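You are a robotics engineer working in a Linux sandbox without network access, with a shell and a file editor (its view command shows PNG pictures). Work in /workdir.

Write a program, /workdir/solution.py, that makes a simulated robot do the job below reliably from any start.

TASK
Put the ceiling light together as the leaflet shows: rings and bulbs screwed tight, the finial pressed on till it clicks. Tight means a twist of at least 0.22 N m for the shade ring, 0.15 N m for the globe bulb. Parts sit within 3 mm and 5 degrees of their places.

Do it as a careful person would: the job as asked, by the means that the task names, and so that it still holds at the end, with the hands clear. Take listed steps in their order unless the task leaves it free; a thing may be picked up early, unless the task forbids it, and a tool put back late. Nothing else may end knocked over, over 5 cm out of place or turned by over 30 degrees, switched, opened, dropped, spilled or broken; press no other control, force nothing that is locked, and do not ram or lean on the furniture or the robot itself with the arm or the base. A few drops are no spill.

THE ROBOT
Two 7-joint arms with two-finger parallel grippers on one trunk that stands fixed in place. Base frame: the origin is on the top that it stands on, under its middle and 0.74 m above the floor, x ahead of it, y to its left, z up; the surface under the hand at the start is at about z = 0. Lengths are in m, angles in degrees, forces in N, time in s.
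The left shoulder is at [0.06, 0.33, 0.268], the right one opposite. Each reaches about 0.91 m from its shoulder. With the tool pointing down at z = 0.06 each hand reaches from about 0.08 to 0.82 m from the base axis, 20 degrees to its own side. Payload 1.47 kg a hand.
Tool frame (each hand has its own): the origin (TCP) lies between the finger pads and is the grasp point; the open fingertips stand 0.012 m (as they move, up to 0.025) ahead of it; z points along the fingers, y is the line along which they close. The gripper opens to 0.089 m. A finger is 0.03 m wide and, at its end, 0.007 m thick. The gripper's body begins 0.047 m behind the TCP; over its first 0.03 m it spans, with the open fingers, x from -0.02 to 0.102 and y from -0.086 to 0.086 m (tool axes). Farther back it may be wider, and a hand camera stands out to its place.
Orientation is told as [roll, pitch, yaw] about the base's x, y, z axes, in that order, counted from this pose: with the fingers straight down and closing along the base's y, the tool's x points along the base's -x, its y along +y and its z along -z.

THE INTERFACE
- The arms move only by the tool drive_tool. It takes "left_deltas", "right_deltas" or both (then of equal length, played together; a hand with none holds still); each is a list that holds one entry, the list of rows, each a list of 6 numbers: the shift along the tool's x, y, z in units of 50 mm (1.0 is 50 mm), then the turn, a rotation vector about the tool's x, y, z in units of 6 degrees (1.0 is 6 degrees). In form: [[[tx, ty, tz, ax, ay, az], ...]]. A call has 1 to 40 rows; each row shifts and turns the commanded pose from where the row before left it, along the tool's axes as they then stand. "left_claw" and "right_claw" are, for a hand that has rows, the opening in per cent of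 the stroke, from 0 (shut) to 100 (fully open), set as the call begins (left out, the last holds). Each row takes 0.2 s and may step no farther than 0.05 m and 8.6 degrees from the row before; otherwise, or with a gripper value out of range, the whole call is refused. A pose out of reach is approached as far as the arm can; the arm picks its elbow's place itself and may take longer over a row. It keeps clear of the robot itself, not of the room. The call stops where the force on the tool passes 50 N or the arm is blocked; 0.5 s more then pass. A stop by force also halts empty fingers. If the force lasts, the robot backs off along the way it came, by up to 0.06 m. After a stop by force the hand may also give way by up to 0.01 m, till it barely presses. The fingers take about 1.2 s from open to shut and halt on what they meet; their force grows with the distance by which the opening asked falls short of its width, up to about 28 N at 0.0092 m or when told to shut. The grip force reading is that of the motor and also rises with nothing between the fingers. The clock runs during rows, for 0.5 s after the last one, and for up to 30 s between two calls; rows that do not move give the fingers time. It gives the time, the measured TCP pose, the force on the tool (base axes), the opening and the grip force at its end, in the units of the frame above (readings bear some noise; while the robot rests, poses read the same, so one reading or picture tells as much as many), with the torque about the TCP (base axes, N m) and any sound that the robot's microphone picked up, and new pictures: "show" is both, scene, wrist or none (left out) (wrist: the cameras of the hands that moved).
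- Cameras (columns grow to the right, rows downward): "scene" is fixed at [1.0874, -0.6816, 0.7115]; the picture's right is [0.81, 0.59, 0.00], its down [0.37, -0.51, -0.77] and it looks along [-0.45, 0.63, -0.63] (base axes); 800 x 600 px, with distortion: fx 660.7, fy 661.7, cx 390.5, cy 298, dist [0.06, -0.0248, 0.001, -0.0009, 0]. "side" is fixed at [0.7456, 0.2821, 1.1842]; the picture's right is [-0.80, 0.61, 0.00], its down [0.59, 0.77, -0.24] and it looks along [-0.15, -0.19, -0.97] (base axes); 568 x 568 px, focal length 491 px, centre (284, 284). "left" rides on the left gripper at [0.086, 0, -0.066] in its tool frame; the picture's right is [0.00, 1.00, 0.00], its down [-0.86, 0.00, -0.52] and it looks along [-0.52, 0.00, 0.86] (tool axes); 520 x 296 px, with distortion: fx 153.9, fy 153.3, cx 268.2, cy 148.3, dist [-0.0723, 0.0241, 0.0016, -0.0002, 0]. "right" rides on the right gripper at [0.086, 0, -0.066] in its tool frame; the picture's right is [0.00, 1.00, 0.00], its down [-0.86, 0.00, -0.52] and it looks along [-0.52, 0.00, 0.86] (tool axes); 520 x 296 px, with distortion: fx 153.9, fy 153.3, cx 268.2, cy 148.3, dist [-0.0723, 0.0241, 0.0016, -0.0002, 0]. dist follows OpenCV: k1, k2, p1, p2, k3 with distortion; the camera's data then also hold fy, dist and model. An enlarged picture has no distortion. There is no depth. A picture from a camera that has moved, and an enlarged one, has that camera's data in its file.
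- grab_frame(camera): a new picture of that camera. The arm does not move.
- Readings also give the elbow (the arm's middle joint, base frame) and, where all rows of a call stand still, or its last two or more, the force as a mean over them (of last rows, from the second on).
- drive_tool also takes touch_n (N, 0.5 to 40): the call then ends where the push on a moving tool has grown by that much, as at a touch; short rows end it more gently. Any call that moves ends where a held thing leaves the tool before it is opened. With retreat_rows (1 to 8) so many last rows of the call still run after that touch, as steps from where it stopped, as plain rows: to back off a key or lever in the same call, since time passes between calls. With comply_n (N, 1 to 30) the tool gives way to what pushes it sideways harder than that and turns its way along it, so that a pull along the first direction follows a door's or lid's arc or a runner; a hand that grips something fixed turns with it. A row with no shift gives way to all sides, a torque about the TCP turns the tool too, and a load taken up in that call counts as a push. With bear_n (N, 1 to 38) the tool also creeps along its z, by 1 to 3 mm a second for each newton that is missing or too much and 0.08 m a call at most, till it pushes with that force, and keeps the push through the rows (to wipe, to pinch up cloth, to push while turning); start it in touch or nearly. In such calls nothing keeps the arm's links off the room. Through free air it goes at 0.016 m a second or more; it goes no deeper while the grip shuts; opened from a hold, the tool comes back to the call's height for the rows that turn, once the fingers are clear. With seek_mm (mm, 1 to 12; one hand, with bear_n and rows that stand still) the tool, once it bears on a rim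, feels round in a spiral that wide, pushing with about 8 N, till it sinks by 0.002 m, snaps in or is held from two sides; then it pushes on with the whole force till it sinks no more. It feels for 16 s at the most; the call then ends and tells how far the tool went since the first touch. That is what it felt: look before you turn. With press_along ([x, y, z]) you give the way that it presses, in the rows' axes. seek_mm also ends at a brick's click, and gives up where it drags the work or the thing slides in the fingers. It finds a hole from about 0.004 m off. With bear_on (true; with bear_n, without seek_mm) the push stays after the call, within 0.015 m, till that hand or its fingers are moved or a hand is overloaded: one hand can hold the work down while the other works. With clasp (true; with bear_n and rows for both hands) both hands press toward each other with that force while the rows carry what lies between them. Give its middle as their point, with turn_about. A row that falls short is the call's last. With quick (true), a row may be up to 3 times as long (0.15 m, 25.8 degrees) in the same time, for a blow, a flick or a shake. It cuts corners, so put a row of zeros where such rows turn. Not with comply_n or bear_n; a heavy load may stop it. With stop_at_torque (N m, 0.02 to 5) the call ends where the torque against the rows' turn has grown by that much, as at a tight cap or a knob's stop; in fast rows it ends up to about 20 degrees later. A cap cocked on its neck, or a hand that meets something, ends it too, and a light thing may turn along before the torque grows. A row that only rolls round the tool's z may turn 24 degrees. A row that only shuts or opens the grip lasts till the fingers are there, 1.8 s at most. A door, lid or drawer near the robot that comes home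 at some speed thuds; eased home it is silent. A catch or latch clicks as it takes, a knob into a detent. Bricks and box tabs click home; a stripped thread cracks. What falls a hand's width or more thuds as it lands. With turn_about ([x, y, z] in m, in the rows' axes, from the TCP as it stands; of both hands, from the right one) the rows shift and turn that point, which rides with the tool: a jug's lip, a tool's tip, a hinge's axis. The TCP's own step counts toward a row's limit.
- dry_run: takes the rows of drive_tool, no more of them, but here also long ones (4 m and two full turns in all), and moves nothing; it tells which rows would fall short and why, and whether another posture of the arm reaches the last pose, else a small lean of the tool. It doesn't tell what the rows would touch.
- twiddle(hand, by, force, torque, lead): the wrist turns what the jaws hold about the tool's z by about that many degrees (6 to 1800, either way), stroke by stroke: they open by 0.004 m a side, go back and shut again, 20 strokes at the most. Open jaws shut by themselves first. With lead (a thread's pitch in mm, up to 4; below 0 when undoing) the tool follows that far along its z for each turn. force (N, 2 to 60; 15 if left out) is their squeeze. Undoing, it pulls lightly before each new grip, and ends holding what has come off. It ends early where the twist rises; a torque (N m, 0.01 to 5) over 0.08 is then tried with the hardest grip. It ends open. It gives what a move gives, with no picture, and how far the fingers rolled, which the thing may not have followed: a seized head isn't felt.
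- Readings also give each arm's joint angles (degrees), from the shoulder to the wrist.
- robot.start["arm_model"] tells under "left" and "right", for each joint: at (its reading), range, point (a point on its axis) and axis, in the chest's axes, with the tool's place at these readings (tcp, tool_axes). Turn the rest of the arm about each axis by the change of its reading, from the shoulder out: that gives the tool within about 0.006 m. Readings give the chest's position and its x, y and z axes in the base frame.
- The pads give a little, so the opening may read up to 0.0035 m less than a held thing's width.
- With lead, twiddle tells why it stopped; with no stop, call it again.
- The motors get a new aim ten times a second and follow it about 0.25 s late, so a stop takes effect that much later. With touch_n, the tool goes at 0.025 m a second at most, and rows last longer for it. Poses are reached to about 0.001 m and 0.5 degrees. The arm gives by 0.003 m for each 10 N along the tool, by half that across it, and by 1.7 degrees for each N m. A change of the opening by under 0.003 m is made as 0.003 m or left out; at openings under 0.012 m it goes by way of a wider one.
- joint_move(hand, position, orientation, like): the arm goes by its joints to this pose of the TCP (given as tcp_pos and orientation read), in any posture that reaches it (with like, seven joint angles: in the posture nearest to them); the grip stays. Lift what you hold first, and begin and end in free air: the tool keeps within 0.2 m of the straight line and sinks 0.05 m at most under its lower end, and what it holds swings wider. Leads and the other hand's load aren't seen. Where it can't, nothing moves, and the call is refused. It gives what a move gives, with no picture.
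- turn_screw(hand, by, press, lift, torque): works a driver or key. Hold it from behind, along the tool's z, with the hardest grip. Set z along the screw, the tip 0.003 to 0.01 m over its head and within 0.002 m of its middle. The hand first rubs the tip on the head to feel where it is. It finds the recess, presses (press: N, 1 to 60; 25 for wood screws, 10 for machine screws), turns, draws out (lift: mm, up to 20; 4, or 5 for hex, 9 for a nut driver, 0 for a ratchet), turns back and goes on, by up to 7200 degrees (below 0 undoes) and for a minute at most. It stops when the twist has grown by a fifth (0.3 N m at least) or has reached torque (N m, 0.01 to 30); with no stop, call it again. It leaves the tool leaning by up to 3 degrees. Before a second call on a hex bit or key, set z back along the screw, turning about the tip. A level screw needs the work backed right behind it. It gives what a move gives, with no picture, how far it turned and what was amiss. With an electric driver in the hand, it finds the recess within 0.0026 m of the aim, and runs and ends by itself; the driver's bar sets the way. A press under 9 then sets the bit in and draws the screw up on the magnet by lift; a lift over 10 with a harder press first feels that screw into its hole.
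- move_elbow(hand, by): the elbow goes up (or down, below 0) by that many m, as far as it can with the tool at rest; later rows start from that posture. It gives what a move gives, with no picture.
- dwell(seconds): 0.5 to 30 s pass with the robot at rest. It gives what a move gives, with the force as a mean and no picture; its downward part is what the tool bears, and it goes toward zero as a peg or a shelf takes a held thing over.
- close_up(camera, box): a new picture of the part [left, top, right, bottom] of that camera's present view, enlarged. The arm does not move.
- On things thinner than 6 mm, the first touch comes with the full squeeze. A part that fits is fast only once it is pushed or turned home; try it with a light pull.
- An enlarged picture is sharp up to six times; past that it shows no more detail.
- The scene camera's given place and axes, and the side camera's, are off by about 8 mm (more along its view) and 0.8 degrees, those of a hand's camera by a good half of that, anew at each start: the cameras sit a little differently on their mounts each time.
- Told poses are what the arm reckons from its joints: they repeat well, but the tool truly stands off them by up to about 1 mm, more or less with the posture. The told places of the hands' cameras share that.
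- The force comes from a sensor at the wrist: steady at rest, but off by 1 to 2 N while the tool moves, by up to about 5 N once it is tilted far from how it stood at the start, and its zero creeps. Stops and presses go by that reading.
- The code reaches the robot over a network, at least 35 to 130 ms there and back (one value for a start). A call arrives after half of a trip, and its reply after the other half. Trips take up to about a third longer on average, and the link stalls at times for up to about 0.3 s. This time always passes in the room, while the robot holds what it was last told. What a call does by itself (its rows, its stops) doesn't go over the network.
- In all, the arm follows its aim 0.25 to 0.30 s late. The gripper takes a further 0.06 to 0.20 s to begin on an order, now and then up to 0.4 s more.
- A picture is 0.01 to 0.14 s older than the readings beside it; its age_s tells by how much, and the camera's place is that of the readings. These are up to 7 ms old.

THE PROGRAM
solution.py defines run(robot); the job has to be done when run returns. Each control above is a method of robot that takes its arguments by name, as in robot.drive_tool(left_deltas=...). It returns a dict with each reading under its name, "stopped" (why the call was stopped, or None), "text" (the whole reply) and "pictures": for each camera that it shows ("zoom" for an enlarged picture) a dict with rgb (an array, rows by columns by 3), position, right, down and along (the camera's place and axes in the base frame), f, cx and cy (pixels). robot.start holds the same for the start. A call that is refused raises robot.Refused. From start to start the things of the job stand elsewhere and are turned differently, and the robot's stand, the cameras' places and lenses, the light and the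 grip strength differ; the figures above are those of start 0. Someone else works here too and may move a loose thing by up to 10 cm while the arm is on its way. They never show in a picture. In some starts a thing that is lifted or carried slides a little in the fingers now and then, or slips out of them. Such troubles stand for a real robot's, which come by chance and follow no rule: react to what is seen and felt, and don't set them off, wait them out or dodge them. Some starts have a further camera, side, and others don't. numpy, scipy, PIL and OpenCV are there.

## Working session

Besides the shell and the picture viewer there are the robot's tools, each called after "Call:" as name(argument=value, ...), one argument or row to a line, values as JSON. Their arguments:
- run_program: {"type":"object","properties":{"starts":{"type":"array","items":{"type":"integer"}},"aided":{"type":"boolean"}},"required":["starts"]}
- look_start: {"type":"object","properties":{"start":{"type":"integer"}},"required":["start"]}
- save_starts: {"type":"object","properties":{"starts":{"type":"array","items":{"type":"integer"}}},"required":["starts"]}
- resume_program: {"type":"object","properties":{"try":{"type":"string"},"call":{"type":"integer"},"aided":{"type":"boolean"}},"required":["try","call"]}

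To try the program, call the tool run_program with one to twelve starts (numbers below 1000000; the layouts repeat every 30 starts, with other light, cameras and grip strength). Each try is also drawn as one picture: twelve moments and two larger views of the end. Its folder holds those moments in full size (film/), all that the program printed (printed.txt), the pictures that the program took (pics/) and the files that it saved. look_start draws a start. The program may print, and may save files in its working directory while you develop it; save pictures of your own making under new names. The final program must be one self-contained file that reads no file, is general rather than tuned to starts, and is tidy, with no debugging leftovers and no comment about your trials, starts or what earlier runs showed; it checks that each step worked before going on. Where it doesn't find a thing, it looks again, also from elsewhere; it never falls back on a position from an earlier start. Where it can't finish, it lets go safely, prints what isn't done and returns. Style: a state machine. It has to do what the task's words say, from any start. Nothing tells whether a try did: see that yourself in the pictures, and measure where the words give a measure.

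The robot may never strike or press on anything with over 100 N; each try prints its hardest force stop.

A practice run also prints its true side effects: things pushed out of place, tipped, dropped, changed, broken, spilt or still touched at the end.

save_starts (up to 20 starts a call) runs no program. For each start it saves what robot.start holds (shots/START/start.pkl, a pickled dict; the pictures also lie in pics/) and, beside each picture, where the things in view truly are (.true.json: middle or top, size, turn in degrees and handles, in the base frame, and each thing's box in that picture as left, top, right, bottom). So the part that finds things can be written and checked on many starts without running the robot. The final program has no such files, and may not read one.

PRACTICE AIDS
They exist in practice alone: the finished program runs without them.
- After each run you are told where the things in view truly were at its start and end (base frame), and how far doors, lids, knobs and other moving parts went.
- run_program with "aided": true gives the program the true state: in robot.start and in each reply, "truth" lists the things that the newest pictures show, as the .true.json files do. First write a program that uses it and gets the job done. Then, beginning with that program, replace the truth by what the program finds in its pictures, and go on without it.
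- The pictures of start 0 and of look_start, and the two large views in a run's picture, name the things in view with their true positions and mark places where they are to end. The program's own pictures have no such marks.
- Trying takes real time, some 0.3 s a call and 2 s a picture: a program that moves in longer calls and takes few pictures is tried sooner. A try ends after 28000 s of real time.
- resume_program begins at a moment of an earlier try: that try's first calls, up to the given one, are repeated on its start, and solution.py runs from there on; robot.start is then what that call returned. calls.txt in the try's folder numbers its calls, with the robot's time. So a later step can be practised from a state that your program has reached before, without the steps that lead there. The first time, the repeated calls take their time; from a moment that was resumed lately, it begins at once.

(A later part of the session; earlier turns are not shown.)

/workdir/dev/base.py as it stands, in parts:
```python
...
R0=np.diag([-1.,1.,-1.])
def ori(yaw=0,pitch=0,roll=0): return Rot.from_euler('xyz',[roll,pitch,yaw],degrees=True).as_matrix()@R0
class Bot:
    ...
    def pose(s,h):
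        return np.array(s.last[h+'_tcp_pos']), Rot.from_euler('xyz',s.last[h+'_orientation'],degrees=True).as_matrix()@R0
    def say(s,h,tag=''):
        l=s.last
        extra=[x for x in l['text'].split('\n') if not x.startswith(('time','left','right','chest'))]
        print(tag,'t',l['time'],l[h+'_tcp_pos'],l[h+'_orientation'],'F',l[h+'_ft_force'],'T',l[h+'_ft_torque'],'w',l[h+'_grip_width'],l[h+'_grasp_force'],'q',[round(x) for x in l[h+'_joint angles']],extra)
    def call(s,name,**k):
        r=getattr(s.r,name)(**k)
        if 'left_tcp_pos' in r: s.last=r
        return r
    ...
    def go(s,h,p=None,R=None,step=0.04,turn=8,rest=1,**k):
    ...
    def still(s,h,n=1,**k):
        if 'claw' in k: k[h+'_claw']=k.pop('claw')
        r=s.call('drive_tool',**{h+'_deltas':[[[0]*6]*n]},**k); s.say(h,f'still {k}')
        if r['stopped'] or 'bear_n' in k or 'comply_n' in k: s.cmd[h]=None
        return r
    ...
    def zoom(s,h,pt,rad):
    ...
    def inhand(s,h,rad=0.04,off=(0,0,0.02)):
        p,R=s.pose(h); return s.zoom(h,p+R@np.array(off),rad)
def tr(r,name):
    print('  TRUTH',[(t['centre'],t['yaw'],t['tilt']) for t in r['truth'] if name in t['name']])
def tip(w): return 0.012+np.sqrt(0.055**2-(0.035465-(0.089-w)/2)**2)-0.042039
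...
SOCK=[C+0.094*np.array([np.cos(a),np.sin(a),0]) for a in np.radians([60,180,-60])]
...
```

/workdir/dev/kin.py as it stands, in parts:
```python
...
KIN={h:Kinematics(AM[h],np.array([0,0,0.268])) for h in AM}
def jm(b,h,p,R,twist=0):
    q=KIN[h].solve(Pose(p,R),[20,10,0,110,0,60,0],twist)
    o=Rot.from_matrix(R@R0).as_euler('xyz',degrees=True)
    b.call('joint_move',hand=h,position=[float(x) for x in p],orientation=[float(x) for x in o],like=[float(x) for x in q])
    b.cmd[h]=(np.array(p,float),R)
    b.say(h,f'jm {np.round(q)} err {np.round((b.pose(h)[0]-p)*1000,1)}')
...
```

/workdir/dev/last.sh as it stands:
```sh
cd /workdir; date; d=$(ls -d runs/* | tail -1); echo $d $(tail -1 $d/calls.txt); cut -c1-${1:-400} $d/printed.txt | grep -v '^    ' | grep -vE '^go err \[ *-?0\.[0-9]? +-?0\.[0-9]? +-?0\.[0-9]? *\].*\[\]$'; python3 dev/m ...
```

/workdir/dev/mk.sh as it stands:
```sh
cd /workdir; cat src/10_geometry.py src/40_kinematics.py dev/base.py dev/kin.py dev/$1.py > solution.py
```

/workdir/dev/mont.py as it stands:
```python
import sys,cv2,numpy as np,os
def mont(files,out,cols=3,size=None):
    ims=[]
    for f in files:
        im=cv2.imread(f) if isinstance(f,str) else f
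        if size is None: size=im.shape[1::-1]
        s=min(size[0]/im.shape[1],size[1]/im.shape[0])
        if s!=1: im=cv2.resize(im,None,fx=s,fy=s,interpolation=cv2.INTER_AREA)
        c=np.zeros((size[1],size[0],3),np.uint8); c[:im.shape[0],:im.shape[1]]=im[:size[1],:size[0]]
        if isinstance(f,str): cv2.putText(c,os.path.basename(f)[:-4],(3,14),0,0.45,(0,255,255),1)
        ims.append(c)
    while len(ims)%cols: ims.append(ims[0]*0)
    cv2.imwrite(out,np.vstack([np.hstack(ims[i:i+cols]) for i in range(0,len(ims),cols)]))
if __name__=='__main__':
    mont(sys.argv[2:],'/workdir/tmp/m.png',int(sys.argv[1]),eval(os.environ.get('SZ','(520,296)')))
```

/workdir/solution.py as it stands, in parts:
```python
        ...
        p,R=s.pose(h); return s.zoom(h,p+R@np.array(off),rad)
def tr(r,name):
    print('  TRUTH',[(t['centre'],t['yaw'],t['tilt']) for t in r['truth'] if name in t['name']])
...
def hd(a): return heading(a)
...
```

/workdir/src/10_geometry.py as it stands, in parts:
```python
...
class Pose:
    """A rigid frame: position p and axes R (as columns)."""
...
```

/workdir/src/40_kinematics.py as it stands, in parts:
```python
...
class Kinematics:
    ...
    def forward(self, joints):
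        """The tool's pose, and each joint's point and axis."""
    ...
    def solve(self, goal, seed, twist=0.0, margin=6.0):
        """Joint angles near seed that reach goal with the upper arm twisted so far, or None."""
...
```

View /workdir/tmp/m.png

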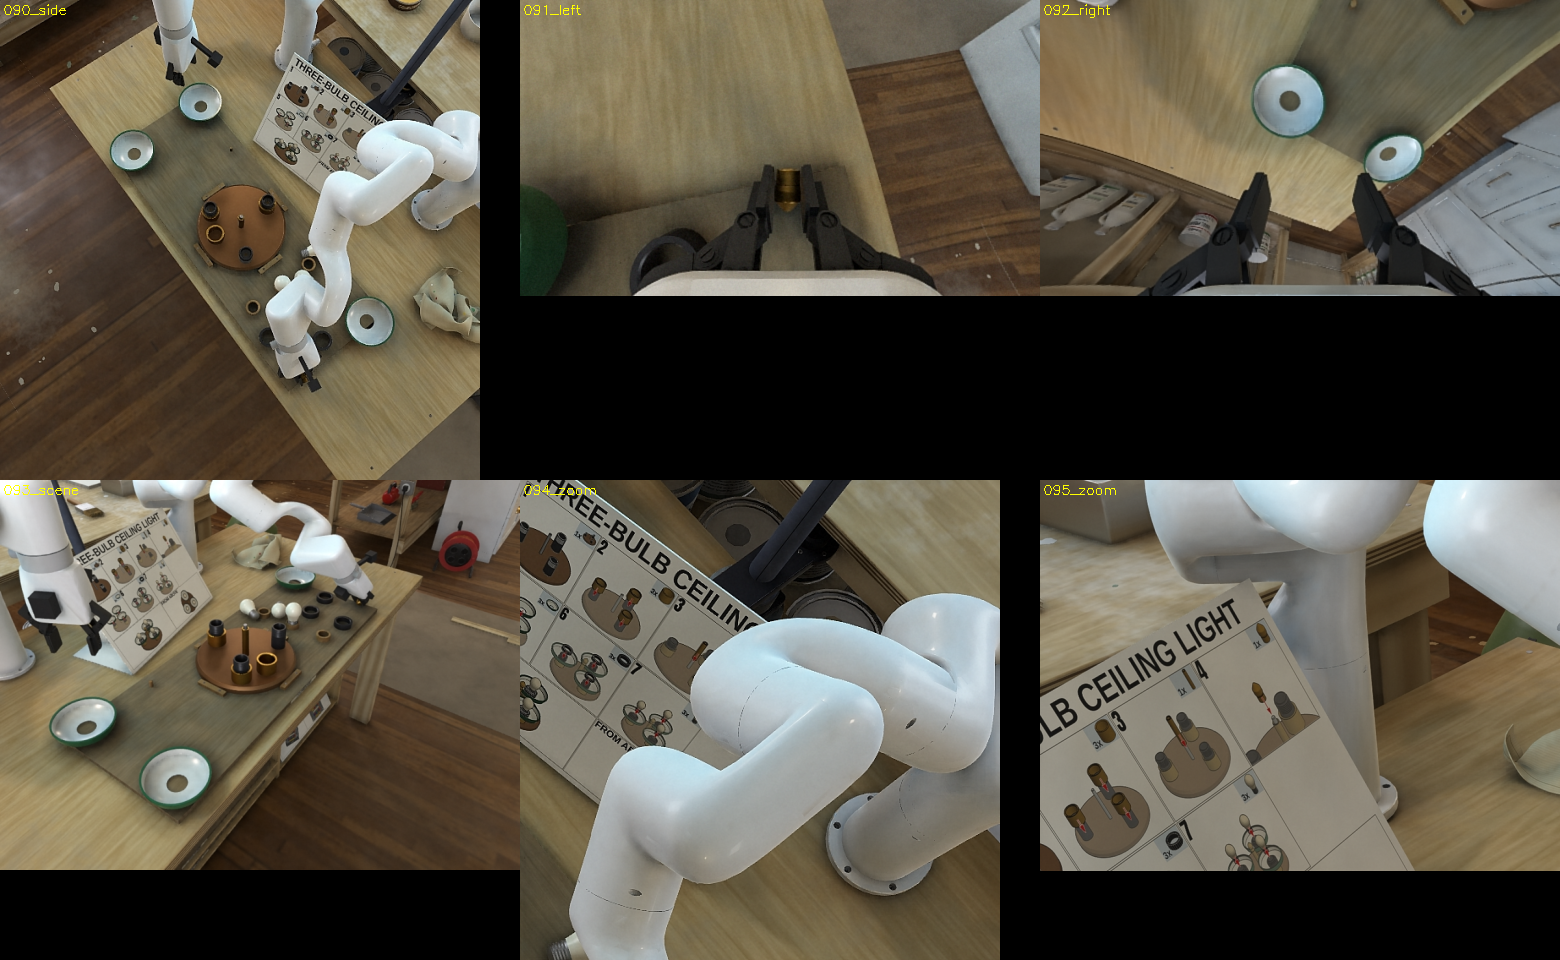

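```bash
cd /workdir; cat > dev/t3.py <<'E'
for f in ('src/10_geometry.py','src/40_kinematics.py','dev/base.py','dev/kin.py'): exec(open('/workdir/'+f).read())
np.set_printoptions(precision=3,suppress=True,linewidth=150)
for h,q in [('left',[45, 60, -56, 102, 11, 32, 79]),('right',[175, -72, -93, 62, -73, 96, -63]),('left',[0]*7),('right',[0]*7)]:
    t,p,a=KIN[h].forward(np.array(q,float)); print(h,t.p,Rot.from_matrix(t.R@R0).as_euler('xyz',degrees=True)); 
    if not any(q): print(np.hstack([p,a]))
    else: print(p[3])
q0=np.array([52, 43, -69, 96, 3, 52, 72.])
q=KIN['left'].solve(Pose([0.5,0.4,0.3],ori(130)),[20,10,0,110,0,60,0]);print(q)
for s in np.linspace(0,1,6): print(KIN['left'].forward(q0+s*(q-q0))[0].p)
E
python3 dev/t3.py
```

```text
left [0.667 0.456 0.043] [   0.795   40.127 -100.919]
[0.281 0.171 0.389]
right [0.629 0.006 0.166] [ -0.024  -0.381 -59.626]
[ 0.343 -0.302  0.356]
left [-0.041  0.33   1.15 ] [-179.996   -0.006   -0.008]
[[ 0.06   0.33   0.268  0.     0.    -1.   ]
 [ 0.06   0.33   0.268  0.     1.     0.   ]
 [ 0.06   0.33   0.561 -0.    -0.    -1.   ]
 [ 0.113  0.33   0.561  0.     1.    -0.   ]
 [ 0.035  0.33   0.904  0.     0.    -1.   ]
 [ 0.035  0.33   0.904  0.     1.     0.   ]
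 [-0.041  0.33   1.001  0.     0.    -1.   ]]
right [-0.041 -0.33   1.15 ] [-179.998   -0.004   -0.002]
[[ 0.06  -0.33   0.268  0.     0.     1.   ]
 [ 0.06  -0.33   0.268 -0.     1.     0.   ]
 [ 0.06  -0.33   0.561 -0.    -0.     1.   ]
 [ 0.113 -0.33   0.561 -0.     1.     0.   ]
 [ 0.035 -0.33   0.904 -0.    -0.     1.   ]
 [ 0.035 -0.33   0.904  0.     1.    -0.   ]
 [-0.041 -0.33   1.001 -0.    -0.     1.   ]]
[ -9.055  -6.524   0.    112.257  -0.001  74.273 -59.047]
[0.666 0.455 0.238]
[0.624 0.468 0.187]
[0.591 0.456 0.178]
[0.563 0.436 0.204]
[0.535 0.417 0.25 ]
[0.5 0.4 0.3]
```

```bash
cd /workdir; cat > dev/e4.py <<'E'
def run(robot):
    b=Bot(robot);h='left'
    b.go(h,b.pose(h)[0]+[0,0,0.2])
    def J(*a):
        try: jm(b,*a)
        except robot.Refused as e: print('REF',e)
    J(h,*b.pose(h))
    b.go(h,b.pose(h)[0]-[0,0,0.19])
    b.go(h,b.pose(h)[0]+[0,0,0.19])
    J(h,[0.5,0.4,0.3],ori(130))
    b.go(h,[0.5,0.4,0.15]); b.still(h,5)
    J(h,[0.5,0.4,0.25],ori(130),30)
    b.go(h,[0.6,0.4,0.15])
    h='right'
    J(h,[0.5,-0.3,0.3],ori(-100))
    b.go(h,[0.5,-0.3,0.15]); b.still(h,5)
    J(h,[0.627,0.01,0.22],ori(-10))
    b.go(h,[0.627,0.01,0.2],ori(-100))
    b.go(h,[0.627,0.01,0.2],ori(-190))
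    b.go(h,[0.627,0.01,0.2],ori(-100))
    b.go(h,[0.4,-0.3,0.2],ori(-100))
    b.go(h,[0.627,0.01,0.2],ori(-100))
    b.call('move_elbow',hand=h,by=0.2);b.say(h,'elbow')
    J(h,[0.627,0.01,0.22],ori(-100))
    J(h,[0.627,-0.01,0.22],ori(-100))
    J(h,[0.627,-0.01,0.22],ori(-200))
    print(' '*3000)
E
bash dev/mk.sh e4
```

```text
(no output)
```

Call:
resume_program(
  try="006_start0",
  call=70,
)

```text
start 0: the program ran to its end; ended at 188 s after 22 calls; force stops 0; side effects: cl finial is still touched; picture: runs/008_start0/film.png
truly, at the start (base frame, m): socket sleeve middle [0.677, -0.224, 0.029], turned -97.0 degrees; enamel shade middle [0.67, -0.354, 0.028], turned -174.0 degrees; socket sleeve middle [0.579, -0.155, 0.029], turned 167.0 degrees; enamel shade middle [0.412, -0.362, 0.028], turned 81.0 degrees; socket sleeve middle [0.498, -0.208, 0.029], turned 48.0 degrees; enamel shade middle [0.436, 0.458, 0.028], turned -39.0 degrees; stem tube middle [0.425, -0.185, 0.053], turned 90.0 degrees; shade ring middle [0.574, 0.323, 0.02], turned 4.0 degrees; shade ring middle [0.569, 0.421, 0.02], turned 92.0 degrees; shade ring middle [0.68, 0.325, 0.02], turned 90.0 degrees; globe bulb middle [0.431, 0.211, 0.031], turned -75.0 degrees; globe bulb middle [0.565, 0.235, 0.05], turned 90.0 degrees; globe bulb middle [0.498, 0.268, 0.031], turned 66.0 degrees; finial middle [0.67, 0.461, 0.023], turned -35.0 degrees; light leaflet middle [0.213, 0.012, 0.133], turned 101.0 degrees; lamp canopy middle [0.55, 0.03, 0.068], turned 90.0 degrees
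truly, at the end (base frame, m): socket sleeve middle [0.627, 0.01, 0.049], turned -100.0 degrees; enamel shade middle [0.67, -0.354, 0.028], turned -174.0 degrees; socket sleeve middle [0.455, 0.028, 0.049], turned 166.0 degrees; enamel shade middle [0.412, -0.362, 0.028], turned 81.0 degrees; socket sleeve middle [0.598, -0.052, 0.049], turned 47.0 degrees; enamel shade middle [0.436, 0.458, 0.028], turned -39.0 degrees; stem tube middle [0.55, 0.029, 0.073], turned 84.0 degrees; shade ring middle [0.574, 0.323, 0.02], turned 4.0 degrees; shade ring middle [0.569, 0.421, 0.02], turned 92.0 degrees; shade ring middle [0.68, 0.325, 0.02], turned 90.0 degrees; globe bulb middle [0.431, 0.211, 0.031], turned -75.0 degrees; globe bulb middle [0.565, 0.235, 0.05], turned 90.0 degrees; globe bulb middle [0.498, 0.268, 0.031], turned 66.0 degrees; finial middle [0.595, 0.406, 0.13], turned -65.0 degrees; lamp canopy middle [0.55, 0.029, 0.068], turned 90.0 degrees; lamp work board middle [0.555, 0.03, 0.015], turned 90.0 degrees
```

```bash
cd /workdir; d=$(ls -d runs/* | tail -1); grep -v '^   ' $d/printed.txt | sed 's/F .* q/q/'
```

```text
go err [0.1 0.8 0.8] 0.1 t 143.4 [0.6688, 0.4549, 0.2433] [0.2, 40.2, -101.9] q [52, 43, -69, 96, 3, 52, 72] []
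jm [  1.  23.   0.  93. -45.  63.  99.] err [ 0.  -0.1  0.7] t 145.6 [0.6688, 0.4548, 0.244] [0.3, 40.3, -101.9] q [1, 23, 0, 93, -45, 63, 99] []
go err [ 0.   0.5 -0.3] 0.2 t 147.4 [0.6688, 0.4553, 0.0537] [0.3, 40.3, -101.7] q [3, 39, -5, 98, -54, 47, 117] []
go err [-0.4  0.   0.8] 0.2 t 149.2 [0.6684, 0.4553, 0.2445] [0.3, 40.2, -101.6] q [1, 23, 0, 93, -45, 64, 99] []
jm [ -9.  -7.   0. 112.  -0.  74. -59.] err [-0.1  0.2 -0.4] t 153.1 [0.4999, 0.4002, 0.2996] [-0.1, 0.2, 130.0] q [-7, -7, -2, 112, 0, 74, -59] []
go err [-0.3  0.  -0.4] 0.3 t 154.7 [0.4997, 0.4, 0.1496] [-0.2, 0.2, 130.1] q [-7, 1, -2, 130, 0, 49, -59] []
still {} t 156.3 [0.4998, 0.4, 0.1498] [-0.1, 0.2, 130.1] q [-7, 1, -2, 130, 0, 49, -59] []
jm [-40.  -6.  30. 119.   3.  66. -62.] err [0.1 0.3 0.4] t 157.6 [0.5001, 0.4003, 0.2504] [0.0, -0.1, 130.2] q [-38, -6, 27, 119, 3, 66, -61] []
go err [ 0.   0.  -0.3] 0.2 t 159.4 [0.6, 0.4, 0.1497] [0.0, -0.1, 130.2] q [-32, 21, 27, 106, -11, 56, -49] []
jm [  4.  -7.   0. 113.   0.  74. -76.] err [-0.2  0.2 -0.2] t 162.1 [0.4998, -0.2998, 0.2998] [-0.1, -0.2, -99.8] q [4, -7, 0, 113, 0, 74, -76] []
go err [-0.3 -0.1 -0.3] 0.1 t 163.6 [0.4997, -0.3001, 0.1497] [0.0, 0.0, -99.9] q [4, 0, 0, 130, 0, 49, -76] []
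still {} t 165.2 [0.4999, -0.2999, 0.1501] [0.0, 0.0, -99.8] q [4, 0, 0, 130, 0, 49, -76] []
jm [  31.   42.    0.   59.    0.   80. -139.] err [-0.1  0.6  0. ] t 167.6 [0.6269, 0.0106, 0.22] [-0.1, 0.0, -10.0] q [31, 42, 1, 58, 0, 80, -139] []
go err [-0.1  0.2 -0.7] 0.2 t 170.7 [0.6269, 0.0102, 0.1993] [-0.1, 0.1, -99.9] q [40, 42, -15, 62, 10, 77, -54] []
go err [ 0.  -0.1 -1.1] 0.2 t 173.9 [0.627, 0.0099, 0.1989] [-0.1, -0.1, 170.1] q [46, 44, -27, 62, 19, 78, 32] []
go err [-0.2 -0.3 -0.7] 0.1 t 177.1 [0.6268, 0.0097, 0.1993] [0.1, 0.0, -100.1] q [39, 42, -13, 62, 9, 76, -53] []
go err [-0.8 -0.3 -0.4] 0.2 t 179.9 [0.3992, -0.3003, 0.1996] [0.1, 0.1, -100.2] q [32, -26, -25, 145, -12, 60, -64] []
go err [-0.6  0.1 -0.5] 0.2 t 182.8 [0.6264, 0.0101, 0.1995] [0.1, 0.0, -100.2] q [40, 42, -15, 62, 10, 77, -54] []
elbow t 183.7 [0.6264, 0.0098, 0.1994] [0.1, 0.0, -100.2] q [40, 42, -15, 62, 10, 77, -54] []
jm [ 31.  42.   0.  59.   0.  80. -49.] err [ 0.3 -0.3 -0.2] t 184.8 [0.6273, 0.0097, 0.2198] [0.0, -0.1, -100.1] q [32, 42, -1, 58, 1, 80, -49] []
jm [ 29.  39.   0.  64.   0.  78. -51.] err [-0.2 -0.2  0.2] t 185.7 [0.6268, -0.0102, 0.2202] [0.0, -0.1, -100.1] q [30, 39, -1, 64, 1, 78, -51] []
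jm [29. 39.  0. 64.  0. 78. 49.] err [-0.1 -0.2 -0.2] t 188.4 [0.6269, -0.0102, 0.2198] [0.0, -0.1, 160.1] q [30, 39, -2, 64, 1, 78, 49] []
```

```bash
cd /workdir
cat > dev/e5.py <<'E'
def run(robot):
    b=Bot(robot);h='right'
    R=ori(-165);p=(0.627,0.01);s=SOCK[0]+[0,-0.0005,0]
    jm(b,h,[*p,0.2],ori(-195)); R=ori(-195)
    R=ori(-110);jm(b,h,[*p,0.2],R)
    b.go(h,[*p,0.075],R,step=0.02,claw=68)
    b.still(h,1,claw=0)
    b.go(h,[*p,0.2],R)
    R=ori(-160);jm(b,h,s+[0,0,0.18],R)
    b.go(h,s+[0,0,0.143],R,rest=2)
    b.still(h,2,bear_n=6,seek_mm=4)
    b.still(h,1,claw=72)
    b.go(h,s+[0,0,0.2],R)
    jm(b,h,[0.45,-0.35,0.25],R)
    h='left'
    loc=np.array([-0.010,0,tip(0.022)-0.008])
    R2=ori(270,-53)
    top=np.array([0.55,0.0292,0.124])
    g2=top+[0,0,0.02+0.004]-R2@loc
    b.go(h,b.pose(h)[0]+[0,0,0.15])
    jm(b,h,g2+[0,0,0.08],R2)
    b.go(h,g2,R2,step=0.02,rest=2)
    tr(b.inhand(h,0.03,(0.005,0,0.025)),'finial')
    dn=[float(x) for x in R2.T@-Z]
    b.still(h,2,bear_n=6,press_along=dn)
    tr(b.inhand(h,0.03,(0.005,0,0.025)),'finial')
    b.still(h,2,bear_n=10,seek_mm=3,press_along=dn)
    tr(b.inhand(h,0.03,(0.005,0,0.025)),'finial')
    for f in (20,37):
        r=b.still(h,5,bear_n=f,press_along=dn)
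        tr(b.inhand(h,0.03,(0.005,0,0.025)),'finial')
        if 'click' in r['text']: print({k:v for k,v in r.items() if k not in('truth','text') and not k.startswith(('left','right','chest'))});break
    b.still(h,1,claw=45)
    b.go(h,b.pose(h)[0]+[0,0,0.1]);
    jm(b,h,[0.5,0.35,0.28],ori(150))
    tr(b.zoom('scene',top,0.07),'finial')
    print(' '*3000)
E
bash dev/mk.sh e5; tail -1 runs/008_start0/calls.txt
```

```text
92 188.4 s joint_move
```

Call:
resume_program(
  try="008_start0",
  call=92,
  aided=true,
)

```text
start 0: the program ran to its end; ended at 248 s after 30 calls; force stops 0; side effects: none; picture: runs/009_start0/film.png
truly, at the start (base frame, m): socket sleeve middle [0.677, -0.224, 0.029], turned -97.0 degrees; enamel shade middle [0.67, -0.354, 0.028], turned -174.0 degrees; socket sleeve middle [0.579, -0.155, 0.029], turned 167.0 degrees; enamel shade middle [0.412, -0.362, 0.028], turned 81.0 degrees; socket sleeve middle [0.498, -0.208, 0.029], turned 48.0 degrees; enamel shade middle [0.436, 0.458, 0.028], turned -39.0 degrees; stem tube middle [0.425, -0.185, 0.053], turned 90.0 degrees; shade ring middle [0.574, 0.323, 0.02], turned 4.0 degrees; shade ring middle [0.569, 0.421, 0.02], turned 92.0 degrees; shade ring middle [0.68, 0.325, 0.02], turned 90.0 degrees; globe bulb middle [0.431, 0.211, 0.031], turned -75.0 degrees; globe bulb middle [0.565, 0.235, 0.05], turned 90.0 degrees; globe bulb middle [0.498, 0.268, 0.031], turned 66.0 degrees; finial middle [0.67, 0.461, 0.023], turned -35.0 degrees; light leaflet middle [0.213, 0.012, 0.133], turned 101.0 degrees; lamp canopy middle [0.55, 0.03, 0.068], turned 90.0 degrees
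truly, at the end (base frame, m): socket sleeve middle [0.595, 0.111, 0.049], turned -146.0 degrees; enamel shade middle [0.67, -0.354, 0.028], turned -174.0 degrees; socket sleeve middle [0.455, 0.027, 0.049], turned 166.0 degrees; enamel shade middle [0.412, -0.362, 0.028], turned 81.0 degrees; socket sleeve middle [0.598, -0.052, 0.049], turned 48.0 degrees; enamel shade middle [0.436, 0.458, 0.028], turned -39.0 degrees; stem tube middle [0.55, 0.029, 0.073], turned 84.0 degrees; shade ring middle [0.574, 0.323, 0.02], turned 4.0 degrees; shade ring middle [0.569, 0.421, 0.02], turned 92.0 degrees; shade ring middle [0.68, 0.325, 0.02], turned 90.0 degrees; globe bulb middle [0.431, 0.211, 0.031], turned -75.0 degrees; globe bulb middle [0.565, 0.235, 0.05], turned 90.0 degrees; globe bulb middle [0.498, 0.268, 0.031], turned 66.0 degrees; finial middle [0.549, 0.029, 0.131], turned 79.0 degrees; lamp canopy middle [0.549, 0.029, 0.068], turned 91.0 degrees; lamp work board middle [0.555, 0.03, 0.015], turned 90.0 degrees
```

```bash
bash /workdir/dev/last.sh 520 | grep -v ^jm
```

```text
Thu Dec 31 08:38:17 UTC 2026
runs/009_start0 122 248.1 s close_up
go err [-0.3 -0.1 -1. ] 0.2 t 193.9 [0.6267, 0.0099, 0.074] [0.0, -0.2, -110.0] F [0.1, 0.1, -0.4] T [-0.03, 0.0, 0.0] w 0.0603 0.0 q [31, 47, 0, 73, -1, 60, -39] []
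still {'right_claw': 0} t 195.6 [0.6268, 0.01, 0.0745] [0.1, -0.2, -110.0] F [0.0, -0.1, -0.1] T [0.01, 0.0, 0.0] w 0.0492 26.6 q [31, 47, 0, 73, -1, 60, -39] []
still {'bear_n': 6, 'seek_mm': 4} t 221.9 [0.5948, 0.1098, 0.0734] [-0.2, 0.5, -160.2] F [4.0, 0.8, 3.6] T [-0.03, 0.04, 0.0] w 0.0485 25.5 q [40, 55, 0, 59, 0, 65, 20] ['the right tool went since the first touch: [-0.0022, -0.0009, -0.001]']
still {'right_claw': 72} t 223.6 [0.5947, 0.1098, 0.0733] [-0.2, 0.5, -160.1] F [0.0, 0.1, -0.3] T [-0.02, 0.0, 0.01] w 0.0636 0.1 q [40, 55, 0, 59, 0, 65, 20] []
go err [-2.3  0.6 -3.7] 0.3 t 225.2 [0.5947, 0.1115, 0.1963] [0.0, -0.3, -160.1] F [0.1, 0.0, -0.4] T [0.0, 0.01, 0.0] w 0.0636 0.1 q [40, 56, 0, 38, 0, 86, 20] []
  TRUTH [([0.55, 0.028, 0.144], 80.0, 2)]
still {'bear_n': 6, 'press_along': [0.7986355100472928, 0.0, 0.6018150231520484]} t 236.3 [0.5503, 0.0486, 0.1452] [-0.2, -52.9, -90.0] F [-0.8, 1.0, -0.2] T [-0.04, -0.07, 0.08] w 0.0215 28.2 q [12, 20, 3, 116, 70, 54, 55] []
  TRUTH [([0.551, 0.028, 0.139], 80.0, 2)]
still {'bear_n': 10, 'seek_mm': 3, 'press_along': [0.7986355100472928, 0.0, 0.6018150231520484]} t 239.0 [0.5499, 0.0499, 0.1372] [-0.1, -54.5, -91.2] F [-1.4, 1.1, 1.9] T [-0.02, -0.03, 0.05] w 0.0215 27.5 q [10, 22, 4, 116, 71, 56, 52] ['the left tool went since the first touch: [-0.0005, 0.0012, -0.0077]', 'stopped in row 2 (left hand): it sank and bears again, or is held from two sides; the commanded pose is now the measured one']
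  TRUTH [([0.55, 0.03, 0.132], 79.0, 2)]
still {'bear_n': 20, 'press_along': [0.7986355100472928, 0.0, 0.6018150231520484]} t 240.7 [0.55, 0.0491, 0.1352] [0.5, -55.4, -92.1] F [-10.1, 6.2, 19.8] T [-0.4, 0.05, 0.0] w 0.0215 28.1 q [10, 23, 4, 116, 72, 56, 51] ['heard: snap']
  TRUTH [([0.55, 0.029, 0.131], 79.0, 0)]
still {'bear_n': 37, 'press_along': [0.7986355100472928, 0.0, 0.6018150231520484]} t 242.3 [0.5503, 0.0477, 0.1283] [1.6, -56.2, -93.4] F [-13.6, 7.6, 32.8] T [-0.64, 0.04, -0.2] w 0.0215 28.3 q [10, 24, 4, 115, 73, 57, 49] []
  TRUTH [([0.55, 0.029, 0.131], 79.0, 0)]
still {'left_claw': 45} t 244.0 [0.5506, 0.0477, 0.1281] [1.6, -56.3, -93.5] F [-0.7, 0.7, 0.3] T [0.01, -0.05, 0.08] w 0.04 0.1 q [10, 24, 4, 115, 73, 57, 48] []
go err [  0.8  -2.2 -18.2] 2.4 t 245.4 [0.5514, 0.0455, 0.2099] [0.1, -54.3, -91.2] F [-0.6, 0.6, -0.2] T [-0.02, -0.05, 0.06] w 0.04 0.0 q [11, 15, 3, 114, 66, 59, 62] []
  TRUTH [([0.549, 0.029, 0.131], 79.0, 0)]
```

View /workdir/tmp/m.png

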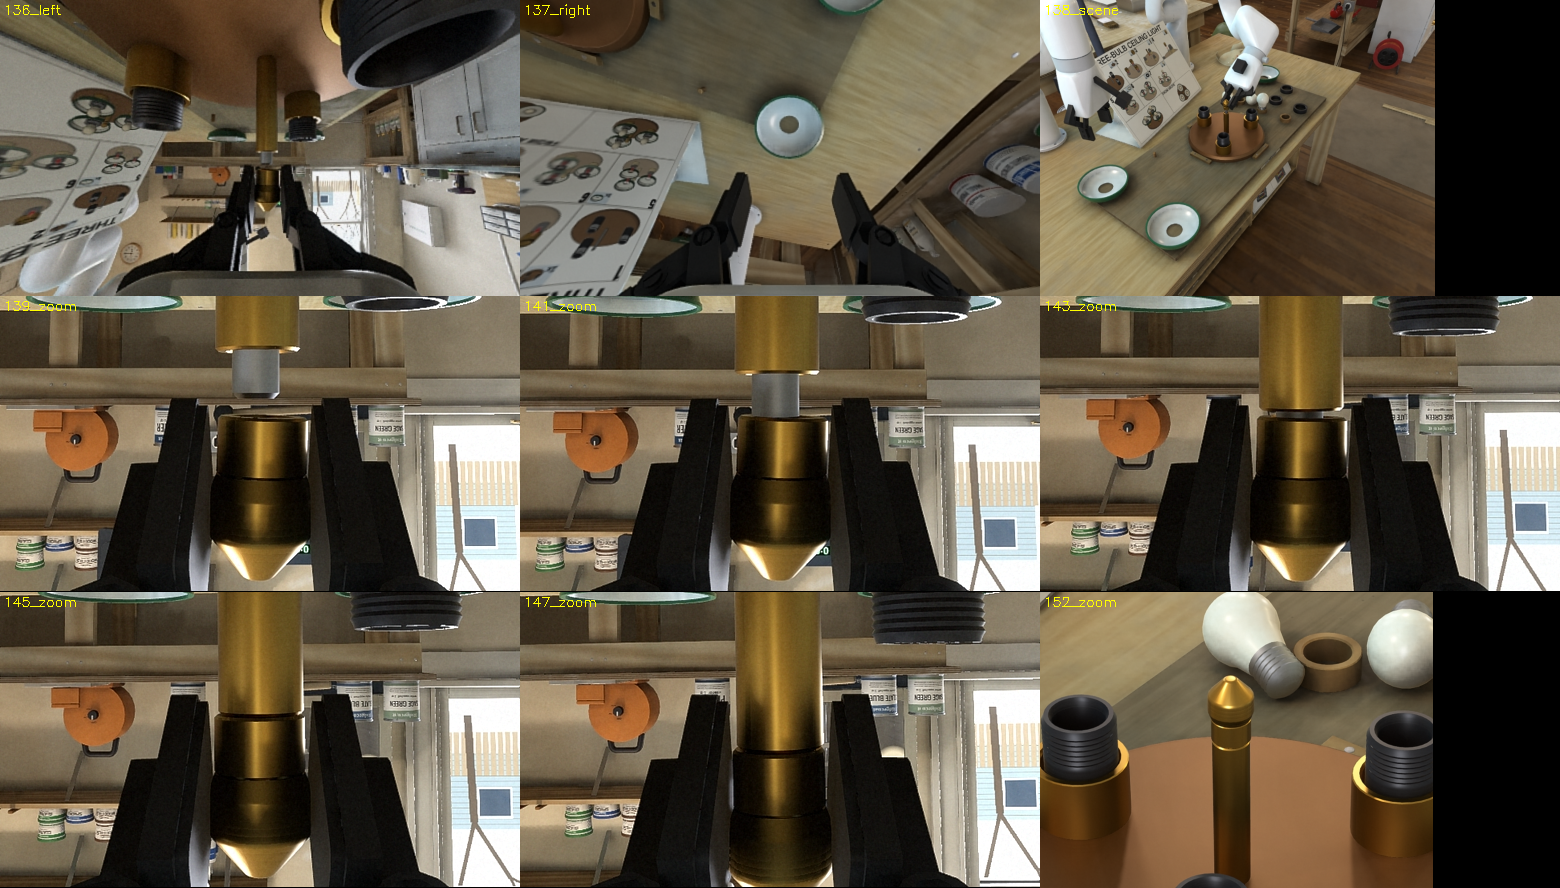

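```bash
cd /workdir
cat > dev/e6.py <<'E'
def run(robot):
    b=Bot(robot)
    C=np.array([0.549,0.029,0]);SO=[C+0.094*hd(a+0.7) for a in (-60,180,60)]
    for h,p,s,y0,y1,sg in [('right',(0.670,-0.354,0),SO[0],-180,-180,1),('right',(0.412,-0.362,0),SO[1],-180,-180,1),('left',(0.436,0.458,0),SO[2],180,180,-1)]:
        R=ori(y0);p=np.array(p)
        g=p+sg*0.0645*R[:,1]
        jm(b,h,g+[0,0,0.2],R)
        r=robot.grab_frame(camera=h);tr(r,'enamel')
        b.go(h,g+[0,0,0.0425-0.011+0.0245],R,step=0.02,claw=30)
        b.still(h,1,claw=0)
        b.go(h,g+[0,0,0.23],R,rest=3);b.say(h,'lifted')
        tr(b.inhand(h,0.08,(0,-sg*0.065,0.02)),'enamel')
        R=ori(y1);g=s+sg*0.0645*R[:,1]
        jm(b,h,g+[0,0,0.23],R)
        b.go(h,g+[0,0,0.142],R,rest=2,step=0.02)
        tr(b.inhand(h,0.08,(0,-sg*0.065,0.02)),'enamel')
        b.go(h,g+[0,0,0.105],R,step=0.004,touch_n=3,rest=0)
        if b.pose(h)[0][2]>0.115: b.still(h,2,bear_n=4,seek_mm=4)
        b.still(h,1,claw=25)
        b.go(h,g+[0,0,0.23],R)
        if s is SO[1]: jm(b,h,[0.45,-0.35,0.25],R)
    tr(b.zoom('scene',C+[0,0,0.07],0.13),'enamel')
    p=np.array([0.574,0.3227,0]);R=ori(180)
    jm(b,h,p+[0,0,0.2],R)
    b.go(h,p+[0,0,0.019+0.022],R,step=0.02,claw=80)
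    b.still(h,1,claw=0)
    b.go(h,p+[0,0,0.2],R)
    R=ori(240);s=SO[2]
    jm(b,h,s+[0,0,0.19],R)
    b.go(h,s+[0,0,0.127],R,rest=2,step=0.02)
    tr(b.inhand(h,0.04),'ring')
    b.go(h,s+[0,0,0.10],R,step=0.003,touch_n=4,rest=0)
    b.still(h,3,bear_n=5)
    tr(b.inhand(h,0.04),'ring')
    b.call('twiddle',hand=h,by=360,force=15,torque=0.25,lead=3);b.say(h,'tw')
    tr(b.inhand(h,0.04),'ring');b.zoom('scene',s+[0,0,0.11],0.1)
    print(' '*3000)
E
bash dev/mk.sh e6; sed -i 's/^def tr(r,name):/def tr(r,name):/' solution.py
```

```text
(no output)
```

Call:
resume_program(
  try="009_start0",
  call=122,
  aided=true,
)

```text
start 0: the program ran to its end; ended at 353 s after 57 calls; force stops 0; side effects: none; picture: runs/010_start0/film.png
truly, at the start (base frame, m): socket sleeve middle [0.677, -0.224, 0.029], turned -97.0 degrees; enamel shade middle [0.67, -0.354, 0.028], turned -174.0 degrees; socket sleeve middle [0.579, -0.155, 0.029], turned 167.0 degrees; enamel shade middle [0.412, -0.362, 0.028], turned 81.0 degrees; socket sleeve middle [0.498, -0.208, 0.029], turned 48.0 degrees; enamel shade middle [0.436, 0.458, 0.028], turned -39.0 degrees; stem tube middle [0.425, -0.185, 0.053], turned 90.0 degrees; shade ring middle [0.574, 0.323, 0.02], turned 4.0 degrees; shade ring middle [0.569, 0.421, 0.02], turned 92.0 degrees; shade ring middle [0.68, 0.325, 0.02], turned 90.0 degrees; globe bulb middle [0.431, 0.211, 0.031], turned -75.0 degrees; globe bulb middle [0.565, 0.235, 0.05], turned 90.0 degrees; globe bulb middle [0.498, 0.268, 0.031], turned 66.0 degrees; finial middle [0.67, 0.461, 0.023], turned -35.0 degrees; light leaflet middle [0.213, 0.012, 0.133], turned 101.0 degrees; lamp canopy middle [0.55, 0.03, 0.068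], turned 90.0 degrees
truly, at the end (base frame, m): socket sleeve middle [0.597, 0.111, 0.049], turned -147.0 degrees; enamel shade middle [0.598, -0.05, 0.082], turned -167.0 degrees; socket sleeve middle [0.456, 0.028, 0.049], turned 166.0 degrees; enamel shade middle [0.456, 0.028, 0.082], turned 79.0 degrees; socket sleeve middle [0.599, -0.051, 0.049], turned 48.0 degrees; enamel shade middle [0.596, 0.112, 0.082], turned -45.0 degrees; stem tube middle [0.551, 0.029, 0.073], turned 84.0 degrees; shade ring middle [0.597, 0.112, 0.083], turned 64.0 degrees; shade ring middle [0.569, 0.421, 0.02], turned 92.0 degrees; shade ring middle [0.68, 0.325, 0.02], turned 90.0 degrees; globe bulb middle [0.432, 0.211, 0.031], turned -75.0 degrees; globe bulb middle [0.565, 0.235, 0.05], turned 90.0 degrees; globe bulb middle [0.498, 0.268, 0.031], turned 66.0 degrees; finial middle [0.551, 0.03, 0.131], turned 79.0 degrees; lamp canopy middle [0.551, 0.03, 0.068], turned 91.0 degrees; lamp work board middle [0.555, 0.03, 0.015], turned 90.0 degrees
```

```bash
bash /workdir/dev/last.sh 420 | grep -v ^jm | sed 's/; the commanded pose now.*//'
```

```text
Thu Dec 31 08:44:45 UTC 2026
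runs/010_start0 179 353.2 s close_up
  TRUTH [([0.67, -0.354, 0.028], -174.0, 0), ([0.412, -0.362, 0.028], 81.0, 0), ([0.436, 0.458, 0.028], -39.0, 0)]
still {'right_claw': 0} t 253.7 [0.67, -0.4181, 0.0569] [-0.6, 0.0, 179.8] F [0.7, 0.9, 1.6] T [0.26, -0.01, -0.07] w 0.0081 27.6 q [-8, 39, 0, 90, 1, 51, -9] []
lifted t 255.9 [0.6697, -0.4188, 0.23] [0.0, -0.1, 179.9] F [0.1, 0.2, -1.7] T [-0.1, 0.0, 0.0] w 0.0056 27.3 q [-8, 30, -1, 77, 0, 74, -8] []
  TRUTH [([0.669, -0.361, 0.187], -172.0, 14), ([0.412, -0.362, 0.028], 81.0, 0), ([0.436, 0.458, 0.028], -39.0, 0)]
go err [ 2.  -1.5  3.3] 1.1 t 260.3 [0.599, -0.1178, 0.1453] [-1.0, 0.3, 179.8] F [0.3, -1.1, 4.7] T [0.35, 0.0, -0.03] w 0.0067 28.0 q [21, 25, 0, 98, 1, 57, 21] []
  TRUTH [([0.598, -0.057, 0.11], -172.0, 7), ([0.412, -0.362, 0.028], 81.0, 0), ([0.436, 0.458, 0.028], -39.0, 0)]
go err [ 0.7  6.7 30. ] 1.3 t 261.9 [0.5977, -0.1096, 0.135] [-1.3, 0.3, -179.8] F [2.3, 8.6, -2.3] T [0.35, -0.13, -0.18] w 0.0056 27.1 q [21, 26, 1, 98, 1, 55, 21] ["stopped in row 5 (right hand): the force on the tool changed by as much as was asked
still {'bear_n': 4, 'seek_mm': 4} t 264.9 [0.6003, -0.1085, 0.1269] [-0.3, -0.2, -177.8] F [-0.2, 0.1, 1.0] T [0.12, 0.02, 0.02] w 0.0056 27.2 q [21, 28, 1, 97, 0, 56, 20] ['the right tool went since the first touch: [0.0027, 0.0024, -0.0059]', 'stopped in row 2 (right hand): it sank and bears again, or is held from two sides; the commanded pose is now the measured one']
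still {'right_claw': 25} t 266.9 [0.5997, -0.108, 0.1264] [-0.3, -0.2, -177.8] F [0.1, 0.2, -0.3] T [-0.02, 0.01, 0.0] w 0.0218 0.2 q [22, 28, 1, 97, 0, 56, 20] []
  TRUTH [([0.597, -0.051, 0.082], -168.0, 0), ([0.412, -0.362, 0.028], 81.0, 0), ([0.436, 0.458, 0.028], -39.0, 0)]
still {'right_claw': 0} t 275.7 [0.4121, -0.4265, 0.057] [-0.3, -0.1, -179.9] F [-1.1, 0.5, 1.5] T [0.23, 0.0, 0.09] w 0.0078 28.2 q [-14, 0, -1, 150, 1, 30, -16] []
lifted t 277.8 [0.4115, -0.4266, 0.2301] [0.2, -0.1, 179.9] F [-0.1, 0.1, -1.8] T [-0.11, -0.02, 0.0] w 0.0052 26.5 q [-14, -20, -1, 137, -1, 63, -15] []
  TRUTH [([0.597, -0.051, 0.082], -168.0, 0), ([0.413, -0.369, 0.187], 80.0, 14), ([0.436, 0.458, 0.028], -39.0, 0)]
go err [ 1.9 -0.2  3. ] 0.9 t 282.5 [0.4569, -0.0368, 0.145] [-0.9, 0.2, -180.0] F [0.0, -0.6, 3.8] T [0.29, -0.02, 0.0] w 0.0063 27.1 q [28, 10, 8, 120, -1, 50, 37] []
  TRUTH [([0.597, -0.051, 0.082], -168.0, 0), ([0.458, 0.024, 0.11], 80.0, 6), ([0.436, 0.458, 0.028], -39.0, 0)]
go err [-0.7  6.2 30.3] 1.4 t 284.1 [0.4543, -0.0304, 0.1353] [-1.4, 0.2, -179.7] F [0.2, 8.5, -0.9] T [0.46, -0.01, -0.01] w 0.0052 27.0 q [28, 11, 9, 120, -1, 48, 37] ["stopped in row 5 (right hand): the force on the tool changed by as much as was asked
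still {'bear_n': 4, 'seek_mm': 4} t 287.4 [0.4561, -0.0282, 0.1268] [0.1, 0.1, -178.9] F [-0.5, 0.2, 1.9] T [0.18, -0.01, 0.01] w 0.0052 27.2 q [29, 12, 9, 119, -3, 48, 38] ['the right tool went since the first touch: [0.0015, 0.0038, -0.0044]', 'stopped in row 2 (right hand): it sank and bears again, or is held from two sides; the commanded pose is now the measured one']
still {'right_claw': 25} t 289.4 [0.456, -0.0285, 0.1266] [0.5, 0.0, -178.9] F [0.0, 0.2, -0.5] T [-0.05, -0.01, 0.0] w 0.0218 0.0 q [29, 13, 9, 119, -3, 49, 38] []
go err [-1.2 -0.1  0.4] 0.2 t 290.8 [0.4538, -0.0367, 0.2304] [0.2, 0.1, 180.0] F [0.2, 0.2, -0.4] T [-0.04, 0.01, 0.0] w 0.0218 0.1 q [28, 4, 9, 112, -1, 64, 38] []
  TRUTH [([0.597, -0.051, 0.082], -168.0, 0), ([0.455, 0.027, 0.082], 79.0, 0), ([0.436, 0.458, 0.028], -39.0, 0)]
still {'left_claw': 0} t 298.5 [0.4361, 0.5223, 0.0572] [0.4, 0.1, -179.9] F [0.2, -1.3, 2.3] T [-0.16, 0.0, 0.05] w 0.007 27.6 q [-26, 9, -1, 138, 1, 33, -28] []
lifted t 300.7 [0.436, 0.5227, 0.2298] [-0.1, 0.0, 180.0] F [0.0, -0.1, -1.6] T [0.09, -0.01, 0.0] w 0.0048 26.7 q [-25, -9, -2, 126, 0, 62, -27] []
  TRUTH [([0.597, -0.051, 0.082], -168.0, 0), ([0.455, 0.027, 0.082], 79.0, 0), ([0.435, 0.465, 0.186], -40.0, 14)]
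go err [1.4 2.  2.5] 0.7 t 305.1 [0.5964, 0.1775, 0.1445] [0.6, 0.4, -179.9] F [0.2, 0.7, 3.3] T [-0.29, -0.03, 0.04] w 0.0059 27.0 q [15, 21, 1, 104, 0, 55, 16] []
  TRUTH [([0.597, -0.051, 0.082], -168.0, 0), ([0.455, 0.027, 0.082], 79.0, 0), ([0.596, 0.117, 0.11], -41.0, 5)]
go err [-0.4 -4.8 28. ] 1.0 t 306.7 [0.5946, 0.1707, 0.133] [0.9, 0.0, 179.6] F [0.6, -6.8, -2.1] T [-0.26, -0.12, 0.08] w 0.0048 26.2 q [15, 22, 1, 104, 1, 53, 16] ["stopped in row 5 (left hand): the force on the tool changed by as much as was asked
still {'bear_n': 4, 'seek_mm': 4} t 314.4 [0.5962, 0.1744, 0.1183] [0.9, -0.3, 177.8] F [0.4, 0.1, 1.7] T [-0.19, -0.01, 0.04] w 0.0056 27.5 q [15, 24, 1, 104, 1, 52, 13] ['the left tool went since the first touch: [0.0014, 0.0025, -0.0066]', 'stopped in row 2 (left hand): it sank and bears again, or is held from two sides; the commanded pose is now the measured one']
still {'left_claw': 25} t 316.4 [0.5959, 0.1727, 0.1184] [0.9, -0.3, 177.7] F [-0.2, -0.1, -0.4] T [0.01, -0.04, 0.01] w 0.0218 0.0 q [15, 24, 1, 104, 0, 52, 14] []
go err [ 0.3 -0.4  1. ] 0.3 t 317.8 [0.5953, 0.1751, 0.231] [-0.3, -0.1, -180.0] F [-0.7, -0.5, -0.6] T [0.08, -0.12, 0.0] w 0.0218 0.1 q [16, 17, 1, 95, -1, 68, 17] []
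  TRUTH [([0.598, -0.049, 0.082], -167.0, 0), ([0.455, 0.028, 0.082], 79.0, 0), ([0.593, 0.114, 0.082], -44.0, 0)]
still {'left_claw': 0} t 324.8 [0.5739, 0.3223, 0.0408] [0.0, -0.1, -179.8] F [-0.3, -0.3, -0.3] T [0.04, -0.05, 0.0] w 0.0529 27.5 q [1, 24, 0, 118, 0, 37, 1] []
  TRUTH [([0.595, 0.111, 0.106], 64.0, 0), ([0.569, 0.421, 0.02], 92.0, 0), ([0.68, 0.325, 0.02], 90.0, 0)]
go err [ 0.5  0.1 19.1] 0.2 t 332.2 [0.5955, 0.1111, 0.1191] [-0.2, 0.1, -120.1] F [-0.6, 0.5, -0.1] T [0.04, 0.0, 0.0] w 0.0529 28.1 q [22, 27, 0, 99, 0, 54, 82] ["stopped in row 5 (left hand): the force on the tool changed by as much as was asked
still {'bear_n': 5} t 333.3 [0.5957, 0.1109, 0.1193] [-0.3, 0.1, -120.1] F [-2.9, 1.3, 6.3] T [0.15, 0.2, 0.02] w 0.0529 27.4 q [22, 27, 0, 99, 0, 54, 82] []
  TRUTH [([0.596, 0.111, 0.099], 64.0, 0), ([0.569, 0.421, 0.02], 92.0, 0), ([0.68, 0.325, 0.02], 90.0, 0)]
tw t 353.1 [0.5964, 0.1119, 0.1047] [0.2, 0.3, 59.6] F [-0.4, -0.1, -0.3] T [0.01, -0.06, 0.01] w 0.0655 0.0 q [-3, 32, 30, 99, -18, 54, -86] ['fingers rolled: 360.0', 'strokes: 3']
  TRUTH [([0.597, 0.112, 0.083], 64.0, 0), ([0.569, 0.421, 0.02], 92.0, 0), ([0.68, 0.325, 0.02], 90.0, 0)]
```

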